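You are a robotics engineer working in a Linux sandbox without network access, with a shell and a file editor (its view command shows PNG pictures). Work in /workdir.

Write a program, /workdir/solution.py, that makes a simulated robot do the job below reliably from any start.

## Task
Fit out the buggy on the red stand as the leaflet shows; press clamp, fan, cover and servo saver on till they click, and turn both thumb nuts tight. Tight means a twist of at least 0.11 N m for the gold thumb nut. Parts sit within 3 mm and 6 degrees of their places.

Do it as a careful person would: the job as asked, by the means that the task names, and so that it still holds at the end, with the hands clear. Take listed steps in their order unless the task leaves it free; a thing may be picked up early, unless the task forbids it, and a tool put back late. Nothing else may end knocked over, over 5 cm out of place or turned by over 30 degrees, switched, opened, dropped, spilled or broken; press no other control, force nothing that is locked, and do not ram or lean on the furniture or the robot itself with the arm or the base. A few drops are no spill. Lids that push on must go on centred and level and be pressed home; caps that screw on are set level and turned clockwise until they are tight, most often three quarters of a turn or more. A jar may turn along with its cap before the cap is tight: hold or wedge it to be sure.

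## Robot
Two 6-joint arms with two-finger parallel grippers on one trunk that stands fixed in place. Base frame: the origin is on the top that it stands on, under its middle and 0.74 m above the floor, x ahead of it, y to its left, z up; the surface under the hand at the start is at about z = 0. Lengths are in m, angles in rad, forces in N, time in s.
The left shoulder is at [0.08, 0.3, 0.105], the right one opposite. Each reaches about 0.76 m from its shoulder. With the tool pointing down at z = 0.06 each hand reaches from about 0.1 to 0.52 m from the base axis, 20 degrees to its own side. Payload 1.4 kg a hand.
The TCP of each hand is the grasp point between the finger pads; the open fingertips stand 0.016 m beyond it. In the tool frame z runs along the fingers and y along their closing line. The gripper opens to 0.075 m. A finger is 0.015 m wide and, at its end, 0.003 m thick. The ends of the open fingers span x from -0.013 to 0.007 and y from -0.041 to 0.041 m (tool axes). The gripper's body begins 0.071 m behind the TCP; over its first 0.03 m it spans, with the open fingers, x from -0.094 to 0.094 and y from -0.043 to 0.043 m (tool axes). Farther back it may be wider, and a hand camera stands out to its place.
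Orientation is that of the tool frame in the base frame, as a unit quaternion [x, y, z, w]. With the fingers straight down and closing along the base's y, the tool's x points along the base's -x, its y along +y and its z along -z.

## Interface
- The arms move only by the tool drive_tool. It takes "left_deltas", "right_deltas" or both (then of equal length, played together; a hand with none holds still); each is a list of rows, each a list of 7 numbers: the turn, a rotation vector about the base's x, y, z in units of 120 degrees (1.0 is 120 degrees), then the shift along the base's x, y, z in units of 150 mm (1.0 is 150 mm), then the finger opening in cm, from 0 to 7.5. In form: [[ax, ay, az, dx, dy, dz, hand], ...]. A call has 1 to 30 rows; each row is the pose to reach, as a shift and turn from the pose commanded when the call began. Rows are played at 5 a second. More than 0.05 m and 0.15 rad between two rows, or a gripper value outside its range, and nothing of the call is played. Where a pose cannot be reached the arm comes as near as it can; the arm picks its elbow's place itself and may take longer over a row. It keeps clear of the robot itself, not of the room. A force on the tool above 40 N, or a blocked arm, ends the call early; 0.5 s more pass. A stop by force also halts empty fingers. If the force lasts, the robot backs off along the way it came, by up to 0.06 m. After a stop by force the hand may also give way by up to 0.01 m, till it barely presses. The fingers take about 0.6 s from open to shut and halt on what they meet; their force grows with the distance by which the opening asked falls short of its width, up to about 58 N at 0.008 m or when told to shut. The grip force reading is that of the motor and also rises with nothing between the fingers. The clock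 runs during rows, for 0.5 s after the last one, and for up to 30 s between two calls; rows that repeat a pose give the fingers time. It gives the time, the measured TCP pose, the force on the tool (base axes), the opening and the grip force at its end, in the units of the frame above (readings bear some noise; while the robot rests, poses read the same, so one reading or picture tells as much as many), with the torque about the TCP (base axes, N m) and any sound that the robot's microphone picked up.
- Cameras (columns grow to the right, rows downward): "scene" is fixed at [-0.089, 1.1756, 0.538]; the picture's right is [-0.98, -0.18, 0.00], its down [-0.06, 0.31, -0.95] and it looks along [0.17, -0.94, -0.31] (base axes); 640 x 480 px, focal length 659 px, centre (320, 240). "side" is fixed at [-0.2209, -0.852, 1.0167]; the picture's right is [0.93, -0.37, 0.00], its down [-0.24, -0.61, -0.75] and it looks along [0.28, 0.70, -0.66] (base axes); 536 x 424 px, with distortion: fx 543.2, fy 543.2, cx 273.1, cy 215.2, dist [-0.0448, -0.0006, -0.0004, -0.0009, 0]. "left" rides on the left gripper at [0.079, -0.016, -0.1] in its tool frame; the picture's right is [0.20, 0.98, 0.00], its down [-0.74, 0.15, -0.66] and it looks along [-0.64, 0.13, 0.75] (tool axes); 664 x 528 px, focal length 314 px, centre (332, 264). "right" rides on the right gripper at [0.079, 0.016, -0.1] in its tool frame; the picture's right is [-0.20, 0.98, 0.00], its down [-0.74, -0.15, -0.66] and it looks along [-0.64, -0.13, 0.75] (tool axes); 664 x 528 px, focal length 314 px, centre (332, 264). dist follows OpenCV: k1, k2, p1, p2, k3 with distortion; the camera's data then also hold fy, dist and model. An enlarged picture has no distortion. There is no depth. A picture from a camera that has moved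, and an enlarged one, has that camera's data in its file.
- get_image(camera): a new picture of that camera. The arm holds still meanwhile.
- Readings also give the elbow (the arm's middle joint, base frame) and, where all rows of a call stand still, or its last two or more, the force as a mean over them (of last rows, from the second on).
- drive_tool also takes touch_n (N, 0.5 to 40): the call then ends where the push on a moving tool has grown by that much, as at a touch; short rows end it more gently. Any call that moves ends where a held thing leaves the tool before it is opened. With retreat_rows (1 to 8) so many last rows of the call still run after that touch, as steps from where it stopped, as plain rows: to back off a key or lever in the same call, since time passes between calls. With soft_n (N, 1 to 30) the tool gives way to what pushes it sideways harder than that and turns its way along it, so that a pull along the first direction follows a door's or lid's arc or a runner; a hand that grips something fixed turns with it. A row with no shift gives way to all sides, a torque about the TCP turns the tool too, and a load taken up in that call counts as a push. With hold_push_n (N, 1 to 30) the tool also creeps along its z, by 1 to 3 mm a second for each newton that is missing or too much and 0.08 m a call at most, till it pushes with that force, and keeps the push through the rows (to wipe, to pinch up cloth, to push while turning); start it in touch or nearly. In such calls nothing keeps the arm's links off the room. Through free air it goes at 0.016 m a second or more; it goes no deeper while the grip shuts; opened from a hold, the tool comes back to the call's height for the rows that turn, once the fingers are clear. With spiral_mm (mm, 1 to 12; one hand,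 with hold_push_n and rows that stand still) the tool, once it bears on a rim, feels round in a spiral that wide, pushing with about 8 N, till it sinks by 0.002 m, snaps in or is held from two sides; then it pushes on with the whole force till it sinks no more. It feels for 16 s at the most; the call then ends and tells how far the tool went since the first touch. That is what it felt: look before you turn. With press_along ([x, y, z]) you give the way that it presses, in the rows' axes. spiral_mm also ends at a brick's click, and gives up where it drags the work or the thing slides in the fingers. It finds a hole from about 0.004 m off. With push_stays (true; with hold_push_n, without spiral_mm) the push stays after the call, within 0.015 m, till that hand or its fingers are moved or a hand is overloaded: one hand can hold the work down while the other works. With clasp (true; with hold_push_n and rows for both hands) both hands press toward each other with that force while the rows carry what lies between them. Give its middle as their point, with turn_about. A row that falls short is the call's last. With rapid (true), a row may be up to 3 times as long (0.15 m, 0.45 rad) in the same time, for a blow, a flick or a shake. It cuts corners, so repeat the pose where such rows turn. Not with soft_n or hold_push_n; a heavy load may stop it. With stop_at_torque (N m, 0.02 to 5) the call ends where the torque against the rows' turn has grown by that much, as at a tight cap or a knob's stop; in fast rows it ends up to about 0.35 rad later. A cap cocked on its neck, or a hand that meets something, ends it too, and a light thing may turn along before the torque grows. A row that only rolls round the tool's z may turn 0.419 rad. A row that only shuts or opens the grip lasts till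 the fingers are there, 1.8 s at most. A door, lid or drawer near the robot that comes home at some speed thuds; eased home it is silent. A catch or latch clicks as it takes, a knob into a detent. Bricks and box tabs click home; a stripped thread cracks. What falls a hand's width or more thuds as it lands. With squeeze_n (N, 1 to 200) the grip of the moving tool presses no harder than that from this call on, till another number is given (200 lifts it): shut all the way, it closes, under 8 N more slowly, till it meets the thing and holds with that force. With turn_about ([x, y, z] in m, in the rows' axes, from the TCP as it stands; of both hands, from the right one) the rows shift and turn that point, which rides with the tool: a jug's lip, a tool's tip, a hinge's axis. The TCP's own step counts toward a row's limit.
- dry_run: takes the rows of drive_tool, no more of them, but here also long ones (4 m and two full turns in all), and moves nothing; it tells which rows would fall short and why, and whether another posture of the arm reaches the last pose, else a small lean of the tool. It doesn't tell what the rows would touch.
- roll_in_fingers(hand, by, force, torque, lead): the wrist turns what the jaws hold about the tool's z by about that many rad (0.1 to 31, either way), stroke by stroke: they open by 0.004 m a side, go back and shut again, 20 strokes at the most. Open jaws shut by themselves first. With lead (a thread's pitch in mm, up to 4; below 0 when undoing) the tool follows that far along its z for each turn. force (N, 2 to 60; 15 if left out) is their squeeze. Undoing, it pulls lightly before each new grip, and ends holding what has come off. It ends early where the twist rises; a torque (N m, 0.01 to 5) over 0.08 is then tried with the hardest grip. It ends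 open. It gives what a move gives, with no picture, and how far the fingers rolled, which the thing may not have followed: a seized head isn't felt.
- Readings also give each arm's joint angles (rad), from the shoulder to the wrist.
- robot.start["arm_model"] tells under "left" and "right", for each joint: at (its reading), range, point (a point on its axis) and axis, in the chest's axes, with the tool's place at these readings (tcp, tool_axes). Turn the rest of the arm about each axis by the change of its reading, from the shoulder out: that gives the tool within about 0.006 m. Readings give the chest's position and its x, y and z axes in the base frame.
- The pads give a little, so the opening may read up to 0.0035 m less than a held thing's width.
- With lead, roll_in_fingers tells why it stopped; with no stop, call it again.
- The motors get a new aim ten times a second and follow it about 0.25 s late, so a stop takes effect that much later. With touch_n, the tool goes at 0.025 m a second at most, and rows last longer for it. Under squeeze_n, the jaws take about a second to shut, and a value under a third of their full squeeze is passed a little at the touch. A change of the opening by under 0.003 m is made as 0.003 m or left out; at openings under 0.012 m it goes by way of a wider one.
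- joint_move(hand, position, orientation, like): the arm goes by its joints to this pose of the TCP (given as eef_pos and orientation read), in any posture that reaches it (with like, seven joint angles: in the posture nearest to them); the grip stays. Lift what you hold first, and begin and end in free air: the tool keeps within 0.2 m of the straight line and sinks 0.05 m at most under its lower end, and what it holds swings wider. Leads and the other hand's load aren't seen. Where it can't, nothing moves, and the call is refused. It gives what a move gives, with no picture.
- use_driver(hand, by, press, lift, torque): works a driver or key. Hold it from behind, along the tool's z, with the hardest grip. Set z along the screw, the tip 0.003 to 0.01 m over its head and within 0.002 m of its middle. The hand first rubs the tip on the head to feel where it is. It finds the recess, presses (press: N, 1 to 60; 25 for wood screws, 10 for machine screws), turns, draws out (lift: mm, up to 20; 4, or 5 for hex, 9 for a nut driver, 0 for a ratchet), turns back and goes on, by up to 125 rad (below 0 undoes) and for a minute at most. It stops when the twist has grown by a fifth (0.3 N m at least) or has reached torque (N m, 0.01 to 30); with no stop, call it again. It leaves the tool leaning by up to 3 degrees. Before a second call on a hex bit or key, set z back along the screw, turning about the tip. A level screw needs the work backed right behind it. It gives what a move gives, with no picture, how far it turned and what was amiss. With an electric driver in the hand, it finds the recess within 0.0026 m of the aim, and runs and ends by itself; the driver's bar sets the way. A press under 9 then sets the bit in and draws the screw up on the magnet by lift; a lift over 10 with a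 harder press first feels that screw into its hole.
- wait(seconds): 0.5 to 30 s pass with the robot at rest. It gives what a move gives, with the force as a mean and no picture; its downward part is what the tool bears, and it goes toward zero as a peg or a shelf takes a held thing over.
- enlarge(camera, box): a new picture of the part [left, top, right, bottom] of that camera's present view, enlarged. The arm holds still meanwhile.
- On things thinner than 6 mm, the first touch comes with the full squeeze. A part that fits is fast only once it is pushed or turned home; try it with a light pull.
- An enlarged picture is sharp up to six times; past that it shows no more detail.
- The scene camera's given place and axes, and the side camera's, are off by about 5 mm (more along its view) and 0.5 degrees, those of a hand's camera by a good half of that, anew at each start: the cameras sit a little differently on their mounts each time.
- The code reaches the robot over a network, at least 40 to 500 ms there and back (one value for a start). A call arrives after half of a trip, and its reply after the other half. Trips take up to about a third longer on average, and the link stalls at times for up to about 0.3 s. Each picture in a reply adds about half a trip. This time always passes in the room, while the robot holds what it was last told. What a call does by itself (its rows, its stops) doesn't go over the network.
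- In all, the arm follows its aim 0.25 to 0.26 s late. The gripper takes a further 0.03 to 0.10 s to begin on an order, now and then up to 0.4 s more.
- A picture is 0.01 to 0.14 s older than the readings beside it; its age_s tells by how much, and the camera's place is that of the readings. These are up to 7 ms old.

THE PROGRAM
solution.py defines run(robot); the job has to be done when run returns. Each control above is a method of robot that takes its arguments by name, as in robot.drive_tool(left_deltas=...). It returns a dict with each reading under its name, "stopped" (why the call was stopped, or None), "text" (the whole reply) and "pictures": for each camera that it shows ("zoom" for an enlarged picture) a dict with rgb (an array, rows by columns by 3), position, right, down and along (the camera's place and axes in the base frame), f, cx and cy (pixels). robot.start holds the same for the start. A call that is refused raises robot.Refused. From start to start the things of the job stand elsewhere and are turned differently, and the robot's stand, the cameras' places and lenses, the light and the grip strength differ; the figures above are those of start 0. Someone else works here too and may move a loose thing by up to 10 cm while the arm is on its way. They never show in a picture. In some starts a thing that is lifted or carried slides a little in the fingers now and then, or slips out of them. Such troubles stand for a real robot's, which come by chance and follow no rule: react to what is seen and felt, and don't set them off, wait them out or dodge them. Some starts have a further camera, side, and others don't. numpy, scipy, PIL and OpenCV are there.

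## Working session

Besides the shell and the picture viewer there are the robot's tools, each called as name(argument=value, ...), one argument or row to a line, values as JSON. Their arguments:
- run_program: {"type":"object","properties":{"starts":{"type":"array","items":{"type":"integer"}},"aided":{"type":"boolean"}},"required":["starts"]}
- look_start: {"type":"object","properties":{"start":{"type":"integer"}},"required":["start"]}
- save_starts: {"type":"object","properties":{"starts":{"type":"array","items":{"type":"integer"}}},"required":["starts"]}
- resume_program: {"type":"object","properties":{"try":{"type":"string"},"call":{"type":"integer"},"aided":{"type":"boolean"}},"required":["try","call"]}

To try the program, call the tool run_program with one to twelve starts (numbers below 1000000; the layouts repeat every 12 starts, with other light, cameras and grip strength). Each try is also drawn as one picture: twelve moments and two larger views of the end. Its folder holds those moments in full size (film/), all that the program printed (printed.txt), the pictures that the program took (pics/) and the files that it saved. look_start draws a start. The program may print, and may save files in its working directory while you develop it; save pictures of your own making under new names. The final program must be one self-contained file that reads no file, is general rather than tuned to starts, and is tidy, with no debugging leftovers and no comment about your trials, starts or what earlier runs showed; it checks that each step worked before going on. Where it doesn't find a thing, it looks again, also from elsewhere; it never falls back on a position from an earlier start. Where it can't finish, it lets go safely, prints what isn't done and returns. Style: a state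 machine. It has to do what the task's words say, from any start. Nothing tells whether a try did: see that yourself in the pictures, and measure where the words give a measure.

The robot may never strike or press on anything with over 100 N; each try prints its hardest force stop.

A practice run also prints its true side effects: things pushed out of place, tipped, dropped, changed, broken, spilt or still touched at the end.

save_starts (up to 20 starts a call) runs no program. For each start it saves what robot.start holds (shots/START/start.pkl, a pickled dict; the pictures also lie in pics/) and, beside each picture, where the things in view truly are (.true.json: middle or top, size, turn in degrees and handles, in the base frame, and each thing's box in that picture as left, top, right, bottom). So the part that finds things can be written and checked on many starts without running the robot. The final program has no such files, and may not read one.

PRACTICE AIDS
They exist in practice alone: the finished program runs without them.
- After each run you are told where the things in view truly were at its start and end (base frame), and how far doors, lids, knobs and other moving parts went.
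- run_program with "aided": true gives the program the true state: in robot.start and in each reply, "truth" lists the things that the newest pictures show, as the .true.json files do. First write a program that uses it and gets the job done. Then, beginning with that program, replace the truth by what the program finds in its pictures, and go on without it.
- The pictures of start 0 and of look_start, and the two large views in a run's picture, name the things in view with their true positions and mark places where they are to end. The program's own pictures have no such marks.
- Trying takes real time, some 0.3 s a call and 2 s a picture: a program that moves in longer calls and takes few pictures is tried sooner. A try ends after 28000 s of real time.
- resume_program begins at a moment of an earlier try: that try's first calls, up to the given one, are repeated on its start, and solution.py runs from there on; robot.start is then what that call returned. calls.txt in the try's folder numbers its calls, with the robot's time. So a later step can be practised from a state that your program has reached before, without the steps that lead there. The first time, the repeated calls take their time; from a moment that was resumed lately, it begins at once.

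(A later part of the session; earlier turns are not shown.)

```bash
cd /workdir && grep -n "thumb\|MOVE\|rake" runs/047_start90/out.txt | sed -n '1,400p' | awk -F: '$1>520 && $1<750' | grep -v "FALSE\|^.* part " | cut -c1-170; sed -n 131,240p src/s3_models.py
```

```text
538:524 1014s MOVE servo saver left 0.18 0 > 0 0 seat 0 tip [0 0 3] w 15.0
566:559 1071s MOVE pack right 1.41 6.0 > 0.65 6.0 [-100.0 -235.0 0] 0 tip [0 12.0 9.0] w 47.0
576:581 1100s MOVE pack left 0.36 0 > 0.08 0 seat 0 tip [0 0 9.0] w 47.0
598:620 1144s rake thumb nut [-48.1 106.0 6.0] 5.6
599:620 1144s MOVE strap left 0.67 0 > 4.9 0 [-22.1 170.0 3.0] [-106.0 0 0] tip [0 13.0 6.0] w 11.5
607:636 1160s raked [-21.2 0 0] [1.22 -1.08 0.88 0.01 -0.32 0.24] [2.3 -0.1 -0.8]
608:637 1160s raked [-42.4 0 0] [3.7 -0.55 0.69 0.04 -0.65 0.33] [1.2 -0.2 0.2]
609:638 1161s raked [-63.6 0 0] [3.4 1.1 0.8 0.03 -0.65 -0.03] [1.5 -0.2 -0.1]
610:639 1162s raked [-84.8 0 0] [2.56 0.19 1.64 0.2 -1.04 0.09] [-0.3 -0.4 -0.3]
611:640 1163s raked [-106.0 0 0] [1.21 1.57 1.32 0.15 -0.6 -0.02] [1.6 -1.2 1]
618:657 1188s    cand thumb_nut 0.92 0.35 189 TRUE [3.0 -1.73] 90
620:657 1189s    cand thumb_nut 0.9 0.28 185 TRUE [2.4 -0.16] 90
622:657 1189s    cand thumb_nut 0.9 0.35 189 TRUE [2.07 -0.45] 90
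624:657 1190s    cand thumb_nut 0.89 0.3 190 TRUE [1.98 -0.81] 90
626:657 1190s    cand thumb_nut 0.86 0.38 132 TRUE [1.87 0.66] 90
628:657 1190s    cand thumb_nut 0.85 0.32 184 TRUE [2.12 -0.59] 90
630:657 1191s    cand thumb_nut 0.84 0.83 199 TRUE [1.47 -1.56] 4
632:657 1191s    cand thumb_nut 0.81 0.96 199 TRUE [1.15 -1.9] 180
634:657 1191s    cand thumb_nut 0.7 0.89 199 TRUE [1.56 -1.43] 6
635:657 1191s identified 0.79 thumb nut
637:658 1211s rake thumb nut [9.2 -117.1 6.0] 8.0
638:658 1211s MOVE strap right 0 0 > 0 0 [-200.0 -160.0 0] 0 tip [0 0 6.0] w 11.5
648:680 1241s rake thumb nut [9.2 -117.1 6.0] 6.5
649:680 1241s MOVE strap right 0.7 24.0 > 5.8 24.0 [0.83 -185.6 3.0] [136.2 36.5 0] tip [0 0 8.2] w 11.5
657:695 1264s raked [22.7 6.1 0] [0.68 -0.09 -1.33 0.04 0.01 -0.24] [-2.1 -0.4 -0.6]
658:696 1265s raked [45.4 12.2 0] [0.51 -0.93 -2.73 0.03 0.05 -0.32] [-1.7 -0.1 -0.1]
659:697 1266s raked [68.1 18.2 0] [0.5 0.57 -1.02 0.04 -0.04 -0.3] [-1.4 -0.5 0]
660:698 1267s raked [90.8 24.3 0] [0.24 0.48 -2.01 0 0.07 -0.38] [-3.3 -0.2 -0.2]
661:699 1268s raked [113.5 30.4 0] [-0.82 -0.41 -1.09 -0.01 0.08 -0.47] [-3.5 0.6 0.3]
662:700 1269s raked [136.2 36.5 0] [0.48 0.59 -1.12 -0.01 0.11 -0.43] [-2.7 -1.6 0.1]
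670:716 1296s    cand thumb_nut 0.92 0.36 135 TRUE [0.11 -0.78] 90
672:716 1296s    cand thumb_nut 0.92 0.38 188 TRUE [-0.7 0.11] 90
674:716 1296s    cand thumb_nut 0.92 0.38 189 TRUE [-0.53 0.92] 90
676:716 1296s    cand thumb_nut 0.9 0.31 181 TRUE [-0.4 -0.74] 90
678:716 1296s    cand thumb_nut 0.88 0.32 209 TRUE [-0.4 1.45] 90
680:716 1296s    cand thumb_nut 0.88 0.99 205 TRUE [0.98 1.86] 180
682:716 1296s    cand thumb_nut 0.88 0.97 200 TRUE [0.62 1.47] 7
684:716 1297s    cand thumb_nut 0.87 0.41 195 TRUE [-0.77 -0.14] 90
685:716 1297s identified 0.91 thumb nut
687:717 1299s MOVE strap left 0 0 > 0 0 seat 0 tip [0 0 6.0] w 11.5
709:746 1336s MOVE thumb nut left 1.62 36.0 > 1.79 38.4 [-150.0 -1.01 12.8] 0 tip [0 0 4.0] w 20.0
711:748 1340s    truth thumb nut at [-147.0 107.0 6.0] yaw -165.0 tilt 0 | error [0.07 -0.55 0.11] 5.5
714:754 1348s load thumb nut 0.67 246 [0.14 0.31 0.64] [-0.26 -0.58 -0.47]
718:764 1380s MOVE thumb nut right 1.1 30.0 > 1.49 35.0 [-156.1 -8.9 2.56] 0 tip [0 0 4.0] w 20.0
720:767 1386s    truth thumb nut at [-152.0 -3.0 10.0] yaw -92.0 tilt 90 | error [0.16 3.0 -0.56] 0.3
723:775 1394s load thumb nut 0.67 276 [-0.9 -0.04 -0.16] [0.04 -0.47 0.34]
727:783 1402s MOVE thumb nut right 0.04 6.0 > 0.24 6.0 seat 0 tip [0 0 4.0] w 20.0
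729:785 1404s    truth thumb nut at [-155.0 -12.0 6.0] yaw 36.0 tilt 180 | error [2.34 1.16 -1.73] -0.91
733:793 1412s load thumb nut 0.78 229 [-1.84 -0.15 2.75] [0.08 -0.22 0.1]
734:796 1415s load thumb nut 0.85 209 [-0.02 0.02 0.34] [-0.01 -0.01 0.09]
736:796 1415s    truth thumb nut at [-39.0 -82.0 92.0] yaw -45.0 tilt 179 | error [0.49 0.28 -3.5] 0.01
    return Kind('cover', shape, [(32, 31, DECK)], grips, 7.5, 16, 2, (-21, -15), (0, 0, 19), sides=[Z, X, -X, Y, -Y])


def servo_kind():
    solids = [rounded('black', 39.9, 19.8, (0, 34.1), 1.1), block('band', 40, 19.9, (9.5, 21.2)),
              block('black', 54, 17.8, (26.5, 28.1)), block('white', (0, 18.2), 16.3, (34, 34.2)),
              disc('black', 2, 13.2, 34.1, 37.8, (-10.1, 0), 20), disc('gold', 2, 5.7, 37.8, 41, (-10.1, 0), 16)]
    grips = [(90, 20, spots((0, -11, 11), [0], (18, 12)))]
    return Kind('servo', Shape(solids, looks=0.993), [(32, 76, DECK)], grips, 8.6, 25, corner=(20, 10), weight=0.5,
                pinches=[(90, 20, spots((-18, 18), [0], (18, 27))), (0, 54, spots([0], (0, -6, 6), [23]))],
                sides=[Y, -Y, X - 0.28 * Z, -X - 0.28 * Z, Z + 0.27 * X])


def saver_kind():
    arm = prism('white', [(-5.2, 0), (5.2, 0), (3.1, 23.9), (-3.1, 23.9)], 2, 7.9, 11)
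    bore = disc('silver', 2, 6, -0.02, 1, sides=16)
    shape = Shape([disc('white', 2, 15, 0, 11, sides=24), arm, bore], [disc('any', 2, 5, 11, 17, (0, 20.5), 10)])
    grips = [(heading, 15, spots([0], [0], (3, 5))) for heading in (0, -20, 20)]
    pinches = [(heading, 15, spots([0], [0], [4])) for heading in (-38, 38)] + [(0, 7.5, spots([0], [17], [5]))]
    pinches += [(90 - 10 * s, 31.6, [(x * s, 8.4 + 0.18 * x, z)]) for s in (-1, 1) for x, z in ((3.6, 8), (0.5, 9.8))]
    return Kind('servo saver', shape, [(22, 76, DECK + 38)], grips, 3.5, button=(0, 0, 11), base='servo', pinches=pinches,
                sides=[X + 0.18 * Y, -X + 0.18 * Y, Z])


def pack_kind():
    section = [(s * (11.7 + 12 * np.cos(a)), 12 + 12 * np.sin(a)) for a in np.linspace(-1, 1, 9) * np.pi / 2 for s in (1, -1)]
    shape = Shape([prism('black', section, 1, -66.3, 66.3), block('label', 31, (-47.3, 36.3), (23.5, 24.1)),
                   block('white', 24.9, (-1.5, 33.8), (23.5, 24.15))])
    grips = [(0, 47, spots([0], (0, -12, 12, -24, 24), [9]))]
    return Kind('pack', shape, [(-36, 0, DECK)], grips, 7, corner=(0, 67.5), weight=3,
                pinches=[(0, 47, spots([0], (-36, 36, -47, 47, -58, 58), [9]))])


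def strap_kind():
    shape = Shape([block('blue', 20, 178, (0, 2.4)), block('blue', 11.4, 43.3, (2.4, 13.1))],
                  [block('blue', 2.5, 126, (2.4, 4))] + [disc('any', 2, 8, 0, 2.45, (0, y), 12) for y in (-80, 80)])
    return Kind('strap', shape, [(-36, 0, 67)], [(0, 11.5, spots([0], (0, -13, 13), [6]))], 11, turns=2)


def nut_kind():
    rough = [disc('any', 2, 6, 11.6, 12.05, sides=12), disc('any', 2, 12, 0, 1.8, sides=12)]
    shape = Shape([disc('gold', 2, 20, 1.8, 12, sides=24)], rough, 0.992)
    return Kind('thumb nut', shape, [(-36, -80, 70), (-36, 80, 70)], [(0, 20, spots([0], [0], (4, 6)))], 8, turns=24, drop=4.5,
                sides=[Z, Y, -Y])


MOTOR, CLAMP, CONTROLLER, FAN, RECEIVER, COVER, SERVO, SAVER, PACK, STRAP, NUT = KIT = (
    motor_kind(), clamp_kind(), controller_kind(), fan_kind(), receiver_kind(), cover_kind(), servo_kind(), saver_kind(),
    pack_kind(), strap_kind(), nut_kind())

# ----------------------------------------------------------------------------------------------------------------------
# The robot's own shape
# ----------------------------------------------------------------------------------------------------------------------
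MAST = Shape([], [disc('any', 2, 104, 0, 40), disc('any', 2, 76, 40, 75), rod('any', (0, 0, 50), (-172, 0, 555), 44)])
ARM_FOOT = Shape([], [block('any', 74, 202, (0, 4)), disc('any', 2, 76, 0, 130)])
KEEP_OUT = [(Shape([], [block('any', 78, 204, (0, 65)), disc('any', 2, 76, 0, 130)]), flat(*arm_base(hand)[:2]))
            for hand in HANDS]
KEEP_OUT.append((Shape([], [disc('any', 2, 102, 0, 56), disc('any', 2, 72, 56, 93), rod('any', (0, 0, 50), (-172, 0, 555), 64)]),
                 np.eye(4)))
SHOULDER = np.array([[13, 0, 0, 54]]) * MM
FINGERTIP = 0.016
FINGER_SECTIONS = ((16, -5, 6, 0, 3.1), (-10.6, -29.9, 6.3, 1.3, 7.7), (-53.4, -64.8, 6.8, 3.3, 25.2), (-60, -90, 6.9, 3.6, 25.2))


def finger_solids(gap):
    """One finger in the tool's frame; each section gives z, the span in x and the span outward from the closing plane."""
    rings = [[(x, gap / 2 + y, z) for x in (back, front) for y in (inner, outer)]
             for z, back, front, inner, outer in FINGER_SECTIONS]
    return [('hand', np.array(a + b)) for a, b in zip(rings, rings[1:])]


@functools.lru_cache(maxsize=40)
def hand_shape(gap):
    """The gripper as its camera sees it, with the fingers `gap` mm apart."""
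    body = [block('any', (-94, 9), gap + 50, (-71, -60.1)), block('any', (-94, 9), 90, (-95, -71))]
    return Shape(mirrored(finger_solids(gap), 1), body)


def beads(start, end, radius):
    """Spheres (x, y, z, radius) along a line, from mm to m."""
    count = int(norm(np.subtract(end, start)) / radius) + 2
    return np.c_[np.linspace(start, end, count), np.full(count, radius)] * MM


def finger_points():
    finger = Shape(finger_solids(0) + [block('hand', (-94, 9), (0, 25), (-71, -60))])
    fine, coarse = finger.surface(3 * MM)[0], finger.surface(9 * MM)[0]
    points = np.vstack([fine[fine[:, 2] > -0.004], coarse[coarse[:, 2] <= -0.004], finger.corners])
    return points[np.unique(np.rint(points / (2 * MM)), axis=0, return_index=True)[1]]


FINGER_POINTS = finger_points()
FINGER_EDGES = np.vstack([np.linspace(*np.split(corners, 2), 3).reshape(-1, 3) for _, corners in finger_solids(0)]) * MM
LINK_SPHERES = (
    (1, beads((0, 0, 40), (0, 0, 264), 38)),
    (2, np.vstack([beads((0, 0, 0), (-55, 0, 30), 46), beads((-60, 0, 60), (-60, 0, 245), 37)])),
    (3, np.vstack([beads((0, 0, 0), (0, 0, 74), 42), beads((-40, 0, 74), (-62, 0, 74), 42)])),
    (5, beads((0, 0, 20), (0, 0, 62), 32)),
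)


@functools.cache
def palm_spheres(hand):
    rows = [beads((-82, y, -84), (-3, y, -84), 15) for y in (-32, -11, 11, 32)]
    y = -16 * SIDE[hand]
    return np.vstack(rows + [beads((-15, y, -124), (66, y, -116), 11), beads((82, y, -106), (86, y, -108), 19)])
```

```bash
cd /workdir && cat src/s10_finder.py
```

```text
from s9_handling import *  # DEV
from devtruth import judge  # DEV

# ----------------------------------------------------------------------------------------------------------------------
# The table: how high unknown things may stand on it
# ----------------------------------------------------------------------------------------------------------------------
CELL = 0.008


class Table:
    def __init__(self, base):
        """Till the table is seen, all ahead of the arms' feet counts as piled up, and more so towards the back."""
        grid = np.stack(np.meshgrid(np.arange(-0.16, 0.8, CELL), np.arange(-0.85, 0.9, CELL), 0, indexing='ij'), -1)[:, :, 0]
        ahead = grid[..., 0]
        self.base, self.corner, self.cells = base, grid[0, 0], apply(base, grid)
        self.heights = np.where(ahead > 0.14, np.clip(0.12 + 2.2 * (ahead - 0.47), 0.12, 0.5), 0)
        self.bare, self.beyond = np.zeros((2,) + ahead.shape, bool)
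        reach = np.min([norm((grid - arm_base(hand))[..., :2]) for hand in HANDS], 0)
        self.within_reach = self.cells[(ahead > -0.05) & (reach < 0.62)]

    def clutter(self):
        solid = np.where(self.heights < 0.025, ndimage.grey_opening(self.heights, (3, 3)), self.heights)
        return Relief(self.corner, CELL, solid), self.base

    def lower(self, cells, heights):
        self.heights[cells] = np.minimum(self.heights[cells], heights)
        vars(self).pop('clutter', None)

    def carve(self, record):
        """Nothing stands where the line of sight to bare wood passes."""
        wood = cv2.erode(np.uint8(record.colours & colour_bit('wood') > 0), np.ones((5, 5)))
        _, labels, sizes, _ = cv2.connectedComponentsWithStats(wood)
        wood = (sizes[labels, cv2.CC_STAT_AREA] > 1200) & (labels > 0)
        seen, up = np.float32(apply(inv(record.camera), self.cells)), np.float32(record.camera[2, :3])
        self.bare |= record.pick(wood, record.project(seen), False)
        cells, levels = self.heights > 0, np.arange(0, record.camera[2, 3], CELL, dtype=np.float32)
        free = record.pick(wood, record.project(seen[cells, None] + levels[:, None] * up), False)
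        self.lower(cells, np.where(free, levels, np.inf).min(1))

    def trim(self):
        """Nothing stands beyond the table's edges."""
        patches = ndimage.label(self.bare)[0]
        top = patches == np.bincount(patches[self.bare]).argmax()
        ends = [np.nonzero(top.sum(axis) > 5)[0][[0, -1]] for axis in (1, 0)]
        self.beyond[:] = True
        self.beyond[tuple(slice(first + 2, last - 1) for first, last in ends)] = False
        self.lower(self.beyond, 0)

    def lean_back(self):
        """The wall that seems to stand behind the buggy is the leaflet's easel, which leans back by 30 degrees."""
        deep = ndimage.binary_opening(self.heights > 0.1, np.ones((10, 1)))
        fronts, columns = deep.argmax(0), np.arange(deep.shape[1])
        middle = (np.abs(self.cells[fronts, columns, 1]) < 0.13) & deep.any(0)
        if middle.sum() > 20:
            line = np.polyval(stats.siegelslopes(fronts[middle], columns[middle]), columns)
            runs = ndimage.label(ndimage.binary_closing(deep.any(0) & (fronts > line - 2.5), np.ones(8)))[0]
            depth = (np.arange(len(deep))[:, None] - line) * CELL
            easel = (runs == np.median(runs[middle])) & (runs > 0) & (depth > -2 * CELL)
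            self.lower(easel, np.clip(0.02 + 1.8 * depth[easel], 0.015, 0.3))

    def is_off(self, points):
        """Whether points lie beyond the table's edges."""
        index = (apply(inv(self.base), points) - self.corner)[..., :2] / CELL
        return ndimage.map_coordinates(np.uint8(self.beyond), np.moveaxis(index, -1, 0), order=0, mode='nearest') > 0

    def backdrop(self, record):
        """Marks what shows beyond the table's edges, where no wood can be seen round a part."""
        pixels = np.stack(np.meshgrid(*[np.arange(0, size, 4) + 1.5 for size in record.size]), -1)
        rays = record.rays(pixels) @ record.camera[:3, :3].T
        off = self.is_off(record.camera[:3, 3] + rays * record.camera[2, 3] / np.maximum(-rays[..., 2:], 0.01))
        off = cv2.resize(np.uint8(off), record.size.tolist(), interpolation=cv2.INTER_NEAREST)
        record.colours = record.colours | off * (record.colours > 0) * np.int32(colour_bit('backdrop'))

    def account_for(self, shape, where, margin):
        """A known thing is no clutter."""
        local = apply(inv(where), self.cells + Z * apply(where, shape.middle)[2])
        cells = norm(np.maximum(np.maximum(shape.low - local, local - shape.high), 0)) < margin
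        self.bare |= cells
        self.lower(cells, 0)

    def depth_in(self, cells, points):
        """How far some marked cells reach round some points."""
        index = (apply(inv(self.base), points) - self.corner)[:, :2].T / CELL
        return ndimage.map_coordinates(ndimage.distance_transform_edt(ndimage.binary_closing(cells)), index, order=1) * CELL


# ----------------------------------------------------------------------------------------------------------------------
# Finding the buggy and the parts
# ----------------------------------------------------------------------------------------------------------------------
SMALL_LENS = Lens(LENS[2] / 3, LENS[:2] / 3, np.int32(LENS[:2] / 1.5))
KIT_RANGE, PROOF = 0.46, 0.38


@functools.cache
def buggy_marks():
    """Points of each of the buggy's telling colours that show from above."""
    points, normals, colours = BUGGY.surface(10 * MM)
    eye, random = 10 * Z, np.random.default_rng(0)
    shown = (normals[:, 2] > 0.7) & (BUGGY.cast(eye, unit(points - eye).T)[0] * (norm(points - eye) - 0.001) < 1)
    return {name: np.float32(random.choice(points[shown & (colours == COLOUR_NAMES.index(name))], 30))
            for name in ('blue', 'stand', 'black', 'plate')}


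def buggy_guess(record, cells, random):
    """The pose on the table at which a picture shows all the buggy's colours best, after its score."""
    gaps = {name: cv2.distanceTransform(np.uint8(record.colours & colour_bit(name) == 0), cv2.DIST_L2, 3).clip(0, 999)
            for name in buggy_marks()}
    places = np.c_[random.choice(cells, 40000)[:, :2], random.uniform(0, 2 * np.pi, 40000)]
    for leeway in (0.05, 0.035, 0.02, 0.012, 0.012):
        local, scores = np.float32(inv(record.camera) @ flat(places[:, 0], places[:, 1], 0, places[:, 2])), 1
        for name, marks in buggy_marks().items():
            nearness = np.where(record.colours > 0, np.exp(-(gaps[name] / (leeway * record.f)) ** 2), 0.3)
            scores = scores * record.pick(nearness, record.project(apply(local, marks)), 0.3).mean(1)
        best = places[np.argsort(-scores)[:150]]
        places = (best[:, None] + random.normal(size=(150, 40, 3)) * leeway * np.array([0.25, 0.25, 2.5])).reshape(-1, 3)
    return scores.max(), flat(*best[0, :2], 0, best[0, 2])


def find_buggy(bench):
    """Looks down on one stretch of the table after another; gives an arm that has seen the buggy, and the buggy's pose."""
    stretches = (0.3, 0.15), (0.3, 0.35), (0.3, 0), (0.42, 0.2), (0.2, 0.5)
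    for (ahead, aside), arm in itertools.product(stretches, bench.arms.values()):
        target = np.array([ahead, aside * SIDE[arm.hand], 0])
        patch = bench.table.within_reach[norm(bench.table.within_reach - target) < 0.2][::7]
        _, able, q = best_view(bench, [arm], patch, np.ones(len(patch)), [0.34, 0.38], [60, 70, 80], 0.05)
        if able:
            bench.travel(arm, q, OPEN)
            sight = arm.look()
            record = Record(sight.views[0], sight.camera, bench.screens(sight.camera, sight.views[0], arm, sight.q))
            score, where = buggy_guess(record, bench.table.within_reach, bench.random)
            note('buggy guess', arm.hand, score, where[:2, 3] * 1000, yaw_of(where) / DEG)  # DEV
            if score > 0.14:
                return arm, where
    raise Trouble('the buggy is not to be seen')


def under_buggy(points):
    return (np.abs(points[..., :2]) < BUGGY.high[:2] + 0.02).all(-1)


@functools.cache
def patterns(kind, fallen):
    """One pattern for each way that a part can lie. Unless it has fallen it is upright; only the clamp may also be on its end."""
    rests = kind.rests if fallen else kind.rests[:1 + (kind is CLAMP)]
    return [Pattern(kind.shape, rest, kind.turns) for k, rest in enumerate(rests)
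            if not ((rest @ kind.alike)[:, 2, :3] @ rests[:k, 2, :3].T > 0.99).any()]


def clearness(camera, lens, screened, points):
    """How well points show in a picture, from 0 to 1."""
    seen = apply(inv(camera), points)
    steepness = (camera[2, 3] - points[:, 2]) / norm(seen)
    return (1 - lens.pick(screened, lens.project(seen), 1)) * np.clip(2.4 - 4 * norm(seen), 0, 1) * (0.6 + 0.4 * steepness)


def best_view(bench, arms, points, worth, distances, elevations, margin=0.03):
    """The arm and the posture from which the most of some points show, and the worth of those that do."""
    targets, choices = bench.random.choice(points, 200, p=worth / worth.sum()), [(0, 0, None, None)]
    for arm in arms:
        for q in free_views(bench, arm, targets, distances, elevations, margin, 60):
            camera = arm.tool(q) @ arm.mount
            gain = worth @ clearness(camera, SMALL_LENS, bench.screens(camera, SMALL_LENS, arm, q), points)
            choices.append((gain / (4 + joint_span(q - arm.q)), gain, arm, q))
    return max(choices, key=lambda choice: choice[0])[1:]


class Finder:
    """Looks over the table for the parts that are not accounted for."""

    def __init__(self, bench):
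        self.bench, cells = bench, bench.table.within_reach
        self.cells = cells[(norm(cells) < KIT_RANGE) & (BUGGY.distance(cells.T) > 0.005)]
        self.fallen = set()
        self.forget()

    def patterns(self, kind):
        return patterns(kind, kind in self.fallen)

    def forget(self, near=None):
        """Begins anew, as things have moved; they are looked for first near a given point."""
        self.records, self.inspected, self.looks = [], [], np.zeros(len(self.cells))
        self.interest = np.ones(len(self.cells))
        if near is not None:
            self.interest = 0.3 + 8 * np.exp(-(norm(self.cells - near * (1, 1, 0)) / 0.12) ** 2)

    def missing(self):
        return [kind for kind in KIT if sum(part.kind is kind for part in self.bench.parts) < len(kind.seats)]

    def record(self, sight, view):
        screened = self.bench.screens(sight.camera, view, sight.arm, sight.q)
        record = Record(view, sight.camera, cv2.dilate(screened, np.ones((5, 5))))
        self.bench.table.backdrop(record)
        return record

    def trim(self):
        self.bench.table.trim()
        self.bench.table.lean_back()
        on_table = ~self.bench.table.is_off(self.cells)
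        self.cells, self.looks, self.interest = self.cells[on_table], self.looks[on_table], self.interest[on_table]
        for record in self.records:
            self.bench.table.backdrop(record)

    def keep(self, sight):
        record = self.record(sight, sight.views[0])
        self.records.append(record)
        self.looks += clearness(record.camera, record, np.uint8(record.colours == 0), self.cells + Z * 0.006)
        self.bench.table.carve(record)

    def visit(self, arm, q, detail=None):
        self.bench.travel(arm, q, OPEN)
        sight = arm.look([None] if detail is None else [None, zoom_on(arm, detail)])
        fit_buggy(self.bench, sight)
        self.keep(sight)
        return sight

    def explore(self, least, enough=1.8):
        """Takes the view that shows the most of what has been seen the least; tells whether there was one worth taking."""
        worth = self.interest * np.maximum(1 - self.looks / enough, 0) ** 2
        worth *= np.where(under_buggy(self.cells), 5, 1)
        if not worth.any():
            return False
        gain, arm, q = best_view(self.bench, self.bench.arms.values(), self.cells[worth > 0] + Z * 0.006, worth[worth > 0],
                                 [0.2, 0.26, 0.33, 0.42], [15, 22, 30, 45, 60, 75, 88])
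        note('explore', gain, worth.sum())  # DEV
        if gain > least:
            self.visit(arm, q)
        return gain > least

    def has_room(self, kind, where):
        """Whether a part could lie there, for all that is known."""
        things, middle = self.bench.fixtures() + [part.thing for part in self.bench.parts], apply(where, kind.shape.middle)
        return (distance_to(things, apply(where, skin(kind)[::3])).min() > -0.004
                and all(norm((part.middle - middle) * (1, 1, 0.5)) > 0.014 for part in self.bench.parts))

    def guesses(self):
        """Where the missing parts seem to lie, the clearest first: score, kind and pose."""
        taken = [part.thing for part in self.bench.parts] + self.bench.fixtures()
        cells = self.cells[distance_to(taken, self.cells + Z * 0.004) > 0.003]
        found = [(score, kind, where) for kind in self.missing() for pattern in self.patterns(kind)
                 for score, where in pattern.best(pattern.likely(cells, self.records), self.records, 5)]
        return sorted(found, key=lambda guess: -guess[0])

    def follow_up(self, least, tries, proof):
        """Has a close look at each guess that is clear enough, unless that spot has had its tries."""
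        before = list(self.inspected)
        for score, kind, where in self.guesses():
            middle = apply(where, kind.shape.middle)
            had, fresh = [sum(norm(middle - spot) < 0.015 for spot in spots) for spots in (before, self.inspected[len(before):])]
            if score > least and kind in self.missing() and had < tries and not fresh and self.has_room(kind, where):
                self.inspected.append(middle)
                note('guess', kind.name, score, middle[:2] * 1000)  # DEV
                self.inspect(kind, where, proof)

    def inspect(self, kind, where, proof=PROOF):
        """Looks closely at a spot where a part may lie, and adds what lies there to the bench if that is clear enough.

        Less than the full proof will do only under the buggy, where a part never shows as a whole.
        """
        points = apply(where, skin(kind))[::5]
        distances = np.array([0.15, 0.19, 0.24]) + kind.shape.radius / 2
        _, arm, q = best_view(self.bench, self.bench.arms.values(), points, np.ones(len(points)), distances, [15, 25, 35, 50, 65])
        if arm:
            score, part = self.identify(self.visit(arm, q, corners_round(kind, where, 0.025)), Part(kind, where))
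            note('identified', score, part and part.kind.name)  # DEV
            if part and score > (proof if under_buggy(part.middle) else PROOF):
                self.bench.parts.append(part)
                self.bench.table.account_for(*part.thing, 0.012 + 0.5 * part.kind.shape.high[2])

    def identify(self, sight, guess):
        """The missing part that a close view shows best near a guess, after its score."""
        records = [self.record(sight, sight.views[-1])]
        fallen = guess.kind in self.fallen
        near = self.cells[norm(self.cells - guess.middle * (1, 1, 0)) < 0.012 + guess.kind.shape.radius / 6 + 0.02 * fallen]
        found = sorted([(score, kind, where) for kind in self.missing() for pattern in self.patterns(kind)
                        for score, where in pattern.best(near, records, 1) if self.has_room(kind, where)], key=lambda f: -f[0])
        found = [f for f in found[:14 if fallen else 6] if f[0] > max(0.2, 0.7 * found[0][0])]
        pattern = max(self.patterns(guess.kind), key=lambda pattern: pattern.rest[2, :3] @ guess.where[2, :3])
        place = np.r_[guess.middle[:2], yaw_of(guess.where @ inv(pattern.rest))]
        best = 0, None
        for score, kind, where in found + [(pattern.scores(place[None], records)[0], guess.kind, guess.where)]:
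            part = Part(kind, where)
            if np.sqrt(score) > best[0]:
                fit = fit_part(self.bench, sight, part, [0.004, 0.004, 0.001, 0.006, 0.006, 0.15], 0.015)
                part.where = resting(kind, sight.camera @ fit.where)
                judge(part, score, fit)  # DEV
                proof = np.sqrt(score) * fit.score * min(1, fit.points / 60) * (0.92 if fallen and where[2, 2] < 0.9 else 1)
                best = max(best, (proof, part), key=lambda choice: choice[0])
        return best
```

```bash
cd /workdir && awk '/servo saver left|servo saver right/{f=1} f' runs/047_start88/out.txt | grep -v "cand \|^[0-9]* [0-9]*s part \|CHECKPOINT\|tap\|sink\|press" | cut -c1-175 | head -90
```

```text
514 1046s MOVE servo saver left 0 0 > 0 0 seat 0 tip [0 0 3] w 15.0
516 1049s    truth servo saver at [72.0 256.0 6.0] yaw 124.0 tilt 0 | error [-1.02 -0.91 -0.69] -0.34
522 1052s grip [0.15 0.09 0.06] 13.5 15.0 53.0 [1.2 -0.3 -0.2]
523 1053s lifted 13.5 [0 -0.1 -0.3] [-0.87 -0.07 -1]
526 1064s load servo saver 0.74 285 [-0.01 -0.04 -0.08] [0 0.64 -0.59]
529 1067s load servo saver 0.79 261 [0.05 0.04 0.11] [0.06 0.37 -0.32]
529 1067s buggy left 0.68 1112 [0.68 0.14 0.02 -2.33 -0.17 3.1]
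529 1068s    truth servo saver at [22.0 83.0 98.0] yaw 0 tilt 0 | error [-0.24 -0.27 -0.02] 0.17
529 1068s    truth servo at [32.0 76.0 64.0] yaw 0 tilt 0 | error [-0.79 0.04 0.27] -0.43
542 1081s    HEARD snap None
548 1086s buggy left 0.7 1193 [0.52 0.87 -0.57 1.26 0.73 4.0]
548 1086s    truth servo saver at [22.0 84.0 86.0] yaw -1 tilt 0 | error [-0.4 0.86 0.8] 0.24
548 1086s home? -0.28 0 [-0.56 0.43] -0.76
549 1107s rake pack [-50.2 -179.0 12.1] 8.0
549 1107s MOVE strap left 0 0 > 0 0 [-200.0 65.0 0] 0 tip [0 0 6.0] w 11.5
551 1110s    truth strap at [-251.0 90.0 7.0] yaw -140.0 tilt 0 | error [0.34 -1.23 -0.16] -0.24
555 1112s grip [0.15 -0.07 0.54] 11.1 11.5 53.2 [0.4 0.4 2.1]
556 1113s lifted 11.1 [-0.3 -0.6 -0.8] [-0.06 1.63 -1.25]
557 1114s load strap 0.97 351 [-2.08 0.22 -1.01] [-0.26 -0.26 -0.2]
559 1120s load strap 0.97 351 [-0.31 0.06 0.06] [0 -0.54 0.27]
559 1120s share [0 0 0 0 0]
565 1124s put down [0.03 1.36 -1.2 0.06 0.03 0.04] [-1.5 1.5 7.2]
569 1137s rake pack [-50.2 -179.0 12.1] 6.4
569 1137s MOVE strap right 0.26 12.0 > 6.1 12.0 [35.1 -228.0 3.0] [-76.0 0 0] tip [0 0 7.1] w 11.5
573 1144s    truth strap at [-200.0 68.0 7.0] yaw 80.0 tilt 0 | error [-2.14 0.98 0.04] 0.1
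579 1146s grip [0.12 0.44 -1.17] 10.8 11.5 52.5 [-0.5 -1.1 -0.1]
580 1147s lifted 10.8 [-0.5 -2.7 -1.9] [-1.5 -1.82 -3.6]
581 1148s load strap 0.97 358 [0.41 -0.04 0.09] [0.07 -0.43 -0.14]
584 1154s load strap 0.97 359 [0.19 -0.01 -0.15] [0.07 -0.05 -0.03]
584 1155s buggy right 0.67 106 [-1.09 0.88 -0.56 6.4 0.65 5.0]
590 1160s raked [-19.0 0 0] [-4.9 -1.24 0.07 -0.18 0.49 0.3] [3.9 1.4 0]
591 1160s raked [-38.0 0 0] [-4.3 -0.07 0.48 -0.14 0.6 0.26] [2.9 0.8 -0.9]
592 1161s raked [-57.0 0 0] [-4.2 0.13 0.62 -0 0.72 0.42] [2.5 0.3 0.6]
593 1162s raked [-76.0 0 0] [-2.64 0.26 0.49 0.07 0.5 0.6] [2.2 0.5 -0.3]
594 1166s aside 0.26 [-200.0 65.0 0]
596 1172s load strap 0.97 361 [-0.2 -0 0.07] [0.18 -0.06 -0.05]
596 1172s share [0.2 0.2 0.2 0.2 0.2]
604 1178s put down [-0.87 1.79 -0.29 0.41 0.06 -0.13] [0.9 0.1 3.3]
610 1184s buggy right 0.77 474 [-1.11 -0.94 -0.3 -2.2 2.23 -3.2]
610 1189s identified 0.55 pack
611 1221s rake pack [-119.4 -187.1 12.1] 7.9
611 1221s MOVE strap right 1.5 12.0 > 6.4 12.0 [-37.6 -236.1 3.0] [-31.0 0 0] tip [0 -13.0 7.1] w 11.5
613 1227s    truth strap at [-200.0 66.0 7.0] yaw 60.0 tilt 0 | error [1.28 1.37 0.11] -0.26
618 1230s grip [0.83 0.1 -1.23] 10.8 11.5 52.9 [-0.2 0.1 2.6]
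619 1231s lifted 10.8 [0.1 -0.5 -0.9] [0.46 -0.18 -2.14]
620 1232s load strap 0.98 335 [0.4 -0.08 0.02] [0.03 0.73 0.02]
623 1242s load strap 0.99 341 [-0.05 0.13 -0.42] [-0.07 0.01 0.03]
623 1242s buggy right 0.75 135 [1.24 -1.3 0.75 -3.8 -13.5 8.3]
629 1246s raked [-15.5 0 0] [-4.9 -0.66 1.26 0.06 0.61 0.39] [3.2 0 0.5]
630 1247s raked [-31.0 0 0] [-3.4 -0.16 0.85 0.01 0.5 0.38] [2.3 -0.3 0.3]
631 1257s aside 0.93 [-250.0 90.0 0]
633 1263s load strap 0.98 335 [0.1 -0 -0.37] [0.11 -0.01 -0.06]
633 1263s share [0.2 0.2 0.2 0.2 0.2]
639 1272s put down [-1.05 0.15 0.23 0.27 0.61 -0.06] [1 3.4 5.0]
645 1280s buggy right 0.76 429 [-1.35 1.04 1.55 2.47 -1.4 1.2]
645 1290s identified 0.54 pack
646 1306s rake pack [-141.8 -186.3 12.1] 6.1
646 1306s MOVE strap right 0.93 12.0 > 5.2 12.0 [-42.7 -185.7 3.0] [-26.8 -15.5 0] tip [0 -13.0 7.1] w 11.5
648 1314s    truth strap at [-251.0 86.0 7.0] yaw 81.0 tilt 0 | error [-1.77 1.55 0.35] 0.01
655 1318s grip [0.15 -0.86 2.37] 11.1 11.5 52.7 [0.4 1.9 -0.9]
656 1319s lifted 11.1 [-1.8 -2.5 -2.5] [-0.88 -0.44 -2.25]
657 1320s load strap 0.98 328 [-1.15 0.07 -0.04] [0.13 -0.49 0.1]
660 1326s load strap 0.97 326 [-0.09 -0.07 0.36] [0.07 0.3 -0.11]
660 1326s buggy right 0.59 178 [2.21 -0.8 -2.37 -4.0 -0.51 -4.1]
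665 1331s raked [-13.4 -7.8 0] [6.8 4.1 2.79 0.78 -1.47 0.11] [5.1 3.2 0.3]
666 1332s raked [-26.8 -15.5 0] [19.3 10.3 5.7 2.07 -4.0 -0.54] [5.7 3.9 -0.8]
667 1338s aside 0.93 [-250.0 90.0 0]
669 1345s load strap 0.98 334 [-0.04 0.06 -0.12] [0.08 0.05 -0.07]
669 1346s share [0.2 0.2 0.2 0.2 0.2]
675 1350s put down [-1.13 0.65 0.57 0.26 0.17 -0] [1 1.5 5.5]
681 1360s buggy right 0.76 502 [-1.54 0.85 1.68 3.0 -1.52 3.8]
681 1374s identified 0.53 pack
682 1391s rake pack [-142.6 -185.5 12.1] 7.6
682 1391s MOVE strap right 0.18 12.0 > 7.4 12.0 [-38.2 -171.6 3.0] [-36.1 -36.1 0] tip [0 0 7.1] w 11.5
685 1397s    truth strap at [-251.0 89.0 7.0] yaw 80.0 tilt 0 | error [-0.4 1.64 0.39] 0.15
691 1400s grip [0.24 -1.78 -0.46] 10.8 11.5 53.1 [0 -1.7 0]
692 1401s lifted 10.8 [-0.1 0.5 -1.7] [0.66 -1.38 -2.94]
693 1403s load strap 0.97 363 [-2.27 -0.05 -0.16] [0.08 -0.19 -0.02]
696 1409s load strap 0.97 349 [-0.14 -0.02 0.06] [-0.11 0.08 -0.09]
696 1409s buggy right 0.46 361 [2.17 -0.08 0.03 0.41 5.3 -13.2]
702 1415s raked [-12.0 -12.0 0] [7.5 5.3 3.3 0.98 -1.73 -0.14] [3.7 3.1 -0.1]
703 1417s raked [-24.0 -24.0 0] [21.5 12.5 5.9 2.47 -4.4 -1.35] [3.6 5.1 0.1]
704 1421s aside 0.42 [-200.0 65.0 0]
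707 1430s load strap 0.96 345 [0.29 0.11 -0.02] [-0.01 -0.12 -0]
707 1430s share [0.2 0.2 0.2 0.2 0.2]
713 1435s put down [0.01 -0.01 0.1 0.1 0.02 0.14] [-0.7 0.1 3.5]
719 1444s buggy right 0.73 613 [-2.29 -1.44 -0.64 -1.83 9.2 -0.62]
719 1452s identified 0.5 pack
720 1478s rake pack [-139.7 -186.3 12.1] 6.3
720 1478s MOVE strap right 0.7 24.0 > 5.6 24.0 [-33.1 -198.7 3.0] [-26.8 -15.5 0] tip [0 0 8.2] w 11.5
```

```bash
cd /workdir && awk '/^720 1478s MOVE/{f=1} f' runs/047_start88/out.txt | grep -v "cand \|^[0-9]* [0-9]*s part \|CHECKPOINT\|tap\|sink\|press\|share\|load strap\|lifted\|grip \|put down\|aside" | cut -c1-175 | head -60
```

```text
720 1478s MOVE strap right 0.7 24.0 > 5.6 24.0 [-33.1 -198.7 3.0] [-26.8 -15.5 0] tip [0 0 8.2] w 11.5
722 1483s    truth strap at [-201.0 64.0 7.0] yaw -100.0 tilt 0 | error [-0.03 1.69 0.46] -0.04
733 1495s buggy right 0.65 236 [1.2 -0.31 -0.12 2.89 -1.51 -1.22]
739 1500s raked [-13.4 -7.8 0] [5.0 2.94 3.3 0.93 -1.32 -0.1] [3.8 2.4 0.7]
740 1500s raked [-26.8 -15.5 0] [16.9 10.1 6.5 2.33 -3.8 -0.25] [4.5 3.6 0.7]
755 1518s buggy right 0.72 440 [-0.92 0.09 1.72 2.16 0.92 1.86]
755 1525s identified 0.5 pack
756 1541s rake pack [-141.7 -185.5 12.1] 6.3
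756 1541s MOVE strap right 0.7 24.0 > 5.6 24.0 [-29.0 -208.2 3.0] [-26.8 -15.5 0] tip [0 0 8.2] w 11.5
758 1547s    truth strap at [-199.0 64.0 7.0] yaw -100.0 tilt 0 | error [-0.77 1.25 0.09] -0.41
773 1562s buggy right 0.83 120 [-0.67 -0.16 -1.09 -1.9 0.07 3.8]
779 1568s raked [-13.4 -7.8 0] [6.1 4.1 4.0 0.87 -1.35 0.25] [2.8 1.9 0.2]
780 1569s raked [-26.8 -15.5 0] [18.7 9.9 6.7 2.2 -4.0 -0.3] [4.2 4.3 -0.5]
796 1593s buggy right 0.84 339 [0.56 -2.29 -0.19 0.51 1.77 -7.0]
796 1601s identified 0.54 pack
797 1617s rake pack [-142.3 -185.2 12.1] 8.1
797 1617s MOVE strap right 0.42 12.0 > 7.6 12.0 [-37.9 -171.3 3.0] [-21.9 -21.9 0] tip [0 0 7.1] w 11.5
799 1624s    truth strap at [-200.0 64.0 7.0] yaw -100.0 tilt 0 | error [1.02 0.77 0.48] -0.39
810 1637s buggy right 0.47 371 [1.96 0.19 0.49 1.32 5.7 -13.4]
816 1642s raked [-11.0 -11.0 0] [6.4 3.3 2.84 0.76 -1.65 -0.04] [3.7 2.3 -1.8]
817 1643s raked [-21.9 -21.9 0] [18.8 10.5 6.0 2.12 -4.1 -1.04] [2.9 4.6 -0.4]
833 1669s buggy right 0.76 487 [0.15 -0.79 0.82 -1.45 -0.11 -2.18]
833 1679s identified 0.58 pack
834 1702s MOVE pack right 10.7 6.0 > 0.28 6.0 seat 0 tip [0 0 9.0] w 47.0
836 1710s    truth pack at [-141.0 -189.0 12.0] yaw -44.0 tilt 0 | error [-0.51 1.89 -0.75] 0.28
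847 1721s load pack 0.75 764 [1.76 1.35 2.7] [1.27 8.1 -1.03]
850 1730s load pack 0.86 747 [-1.3 0.18 0.32] [0.3 -5.2 -0.41]
853 1733s load pack 0.93 686 [0.63 -0.21 0.11] [0.54 2.17 -0.18]
853 1734s buggy right 0.28 643 [2.21 -0.34 0.48 -4.1 -10.8 -7.7]
853 1734s TROUBLE the buggy is not where it was
856 1744s load pack 0.75 825 [-0.03 -0.23 0.18] [0.5 0.04 0.11]
868 1755s MOVE pack right 0.18 12.0 > 0.42 12.0 [150.0 15.0 0] 0 tip [0 0 9.0] w 47.0
870 1760s    truth pack at [5.3 -237.9 12.0] yaw -99.0 tilt 0 | error [-5.6 3.1 -0.77] -0.64
877 1765s load pack 0.7 864 [-0.89 0.89 -0.12] [1.23 -0.27 -0.14]
878 1771s off after travel [2.34 -19.7 39.3 -16.7 0.5 -9.3]
881 1773s load pack 0.74 859 [0.18 0.12 -0.16] [-0.08 0.14 -0.19]
893 1780s MOVE pack left 0 0 > 0.08 0 seat 0 tip [0 0 9.0] w 47.0
896 1788s    truth pack at [149.9 14.6 12.0] yaw -19.0 tilt 0 | error [-2.45 0.56 0.15] -1.29
903 1792s load pack 0.8 976 [-0.7 -0.9 0.54] [-1.27 -0.06 -0.07]
906 1797s load pack 0.9 822 [0.55 -0.01 -0.65] [-0.15 0.23 -0.07]
909 1799s load pack 0.88 747 [-0.29 0.12 0.29] [-0.45 -0.97 0.27]
909 1800s buggy left 0.58 614 [-0.39 1.91 0.87 -2.77 -4.5 -5.1]
909 1800s    truth pack at [-34.8 -2.61 70.0] yaw 1 tilt 2 | error [-0.66 0.99 -1] -1.04
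918 1807s rim [-0.17 -2.52 11.1 -0.01 -0.02 -0.2] [0.7 -0.5 9.0]
919 1808s dip [0.26 -2.45 11.7 -1.81 -0.04 0] [0.6 -2.7 3.4]
920 1809s slid [0.47 3.1 9.0 -1.7 -0.15 0.22] [-0.6 -3.2 0]
921 1810s level [-0.56 3.0 7.6 0.33 0.67 0.07] [0.7 -3.1 7.7]
922 1811s down [-0.95 0.23 7.2 -0.13 0.52 -0.18] [0.9 0 8.1]
923 1812s pull [0.16 1.24 5.4 0.27 0.17 0.01] [-1.4 2.9 -4.3]
926 1814s load pack 0.92 643 [0.21 -0.03 0.29] [-1.03 0.71 0.19]
926 1815s buggy left 0.59 670 [-1.21 1.45 1.16 -2.49 -3.5 -8.5]
926 1815s    truth pack at [-33.8 -0.59 67.0] yaw 1 tilt 0 | error [-0.85 1.62 -0.09] -0.88
934 1821s rim [-0.31 -0.2 6.9 0.46 0.09 0.08] [0.8 -1.2 1.2]
935 1822s dip [-0.73 -0.95 7.2 -1.7 0.22 0.15] [-0.1 -1.1 1]
936 1823s slid [-0.07 2.59 8.1 -1.8 0.16 0.16] [1.1 -4.9 -0.5]
937 1824s level [-0.71 1.83 7.1 -0.32 0.48 0.11] [2 -1.9 7.4]
938 1826s down [-0.63 0.04 6.5 -0.33 0.3 0.09] [-0.5 3.1 5.5]
939 1827s pull [-0.24 0.18 6.2 0.12 -0.04 0.26] [0.9 1 -4.2]
942 1829s load pack 0.91 697 [0.29 0.17 0.11] [-0.84 0.94 -0.03]
942 1829s buggy left 0.57 653 [-0.94 -0.06 0.82 -9.9 -1.9 -9.4]
```

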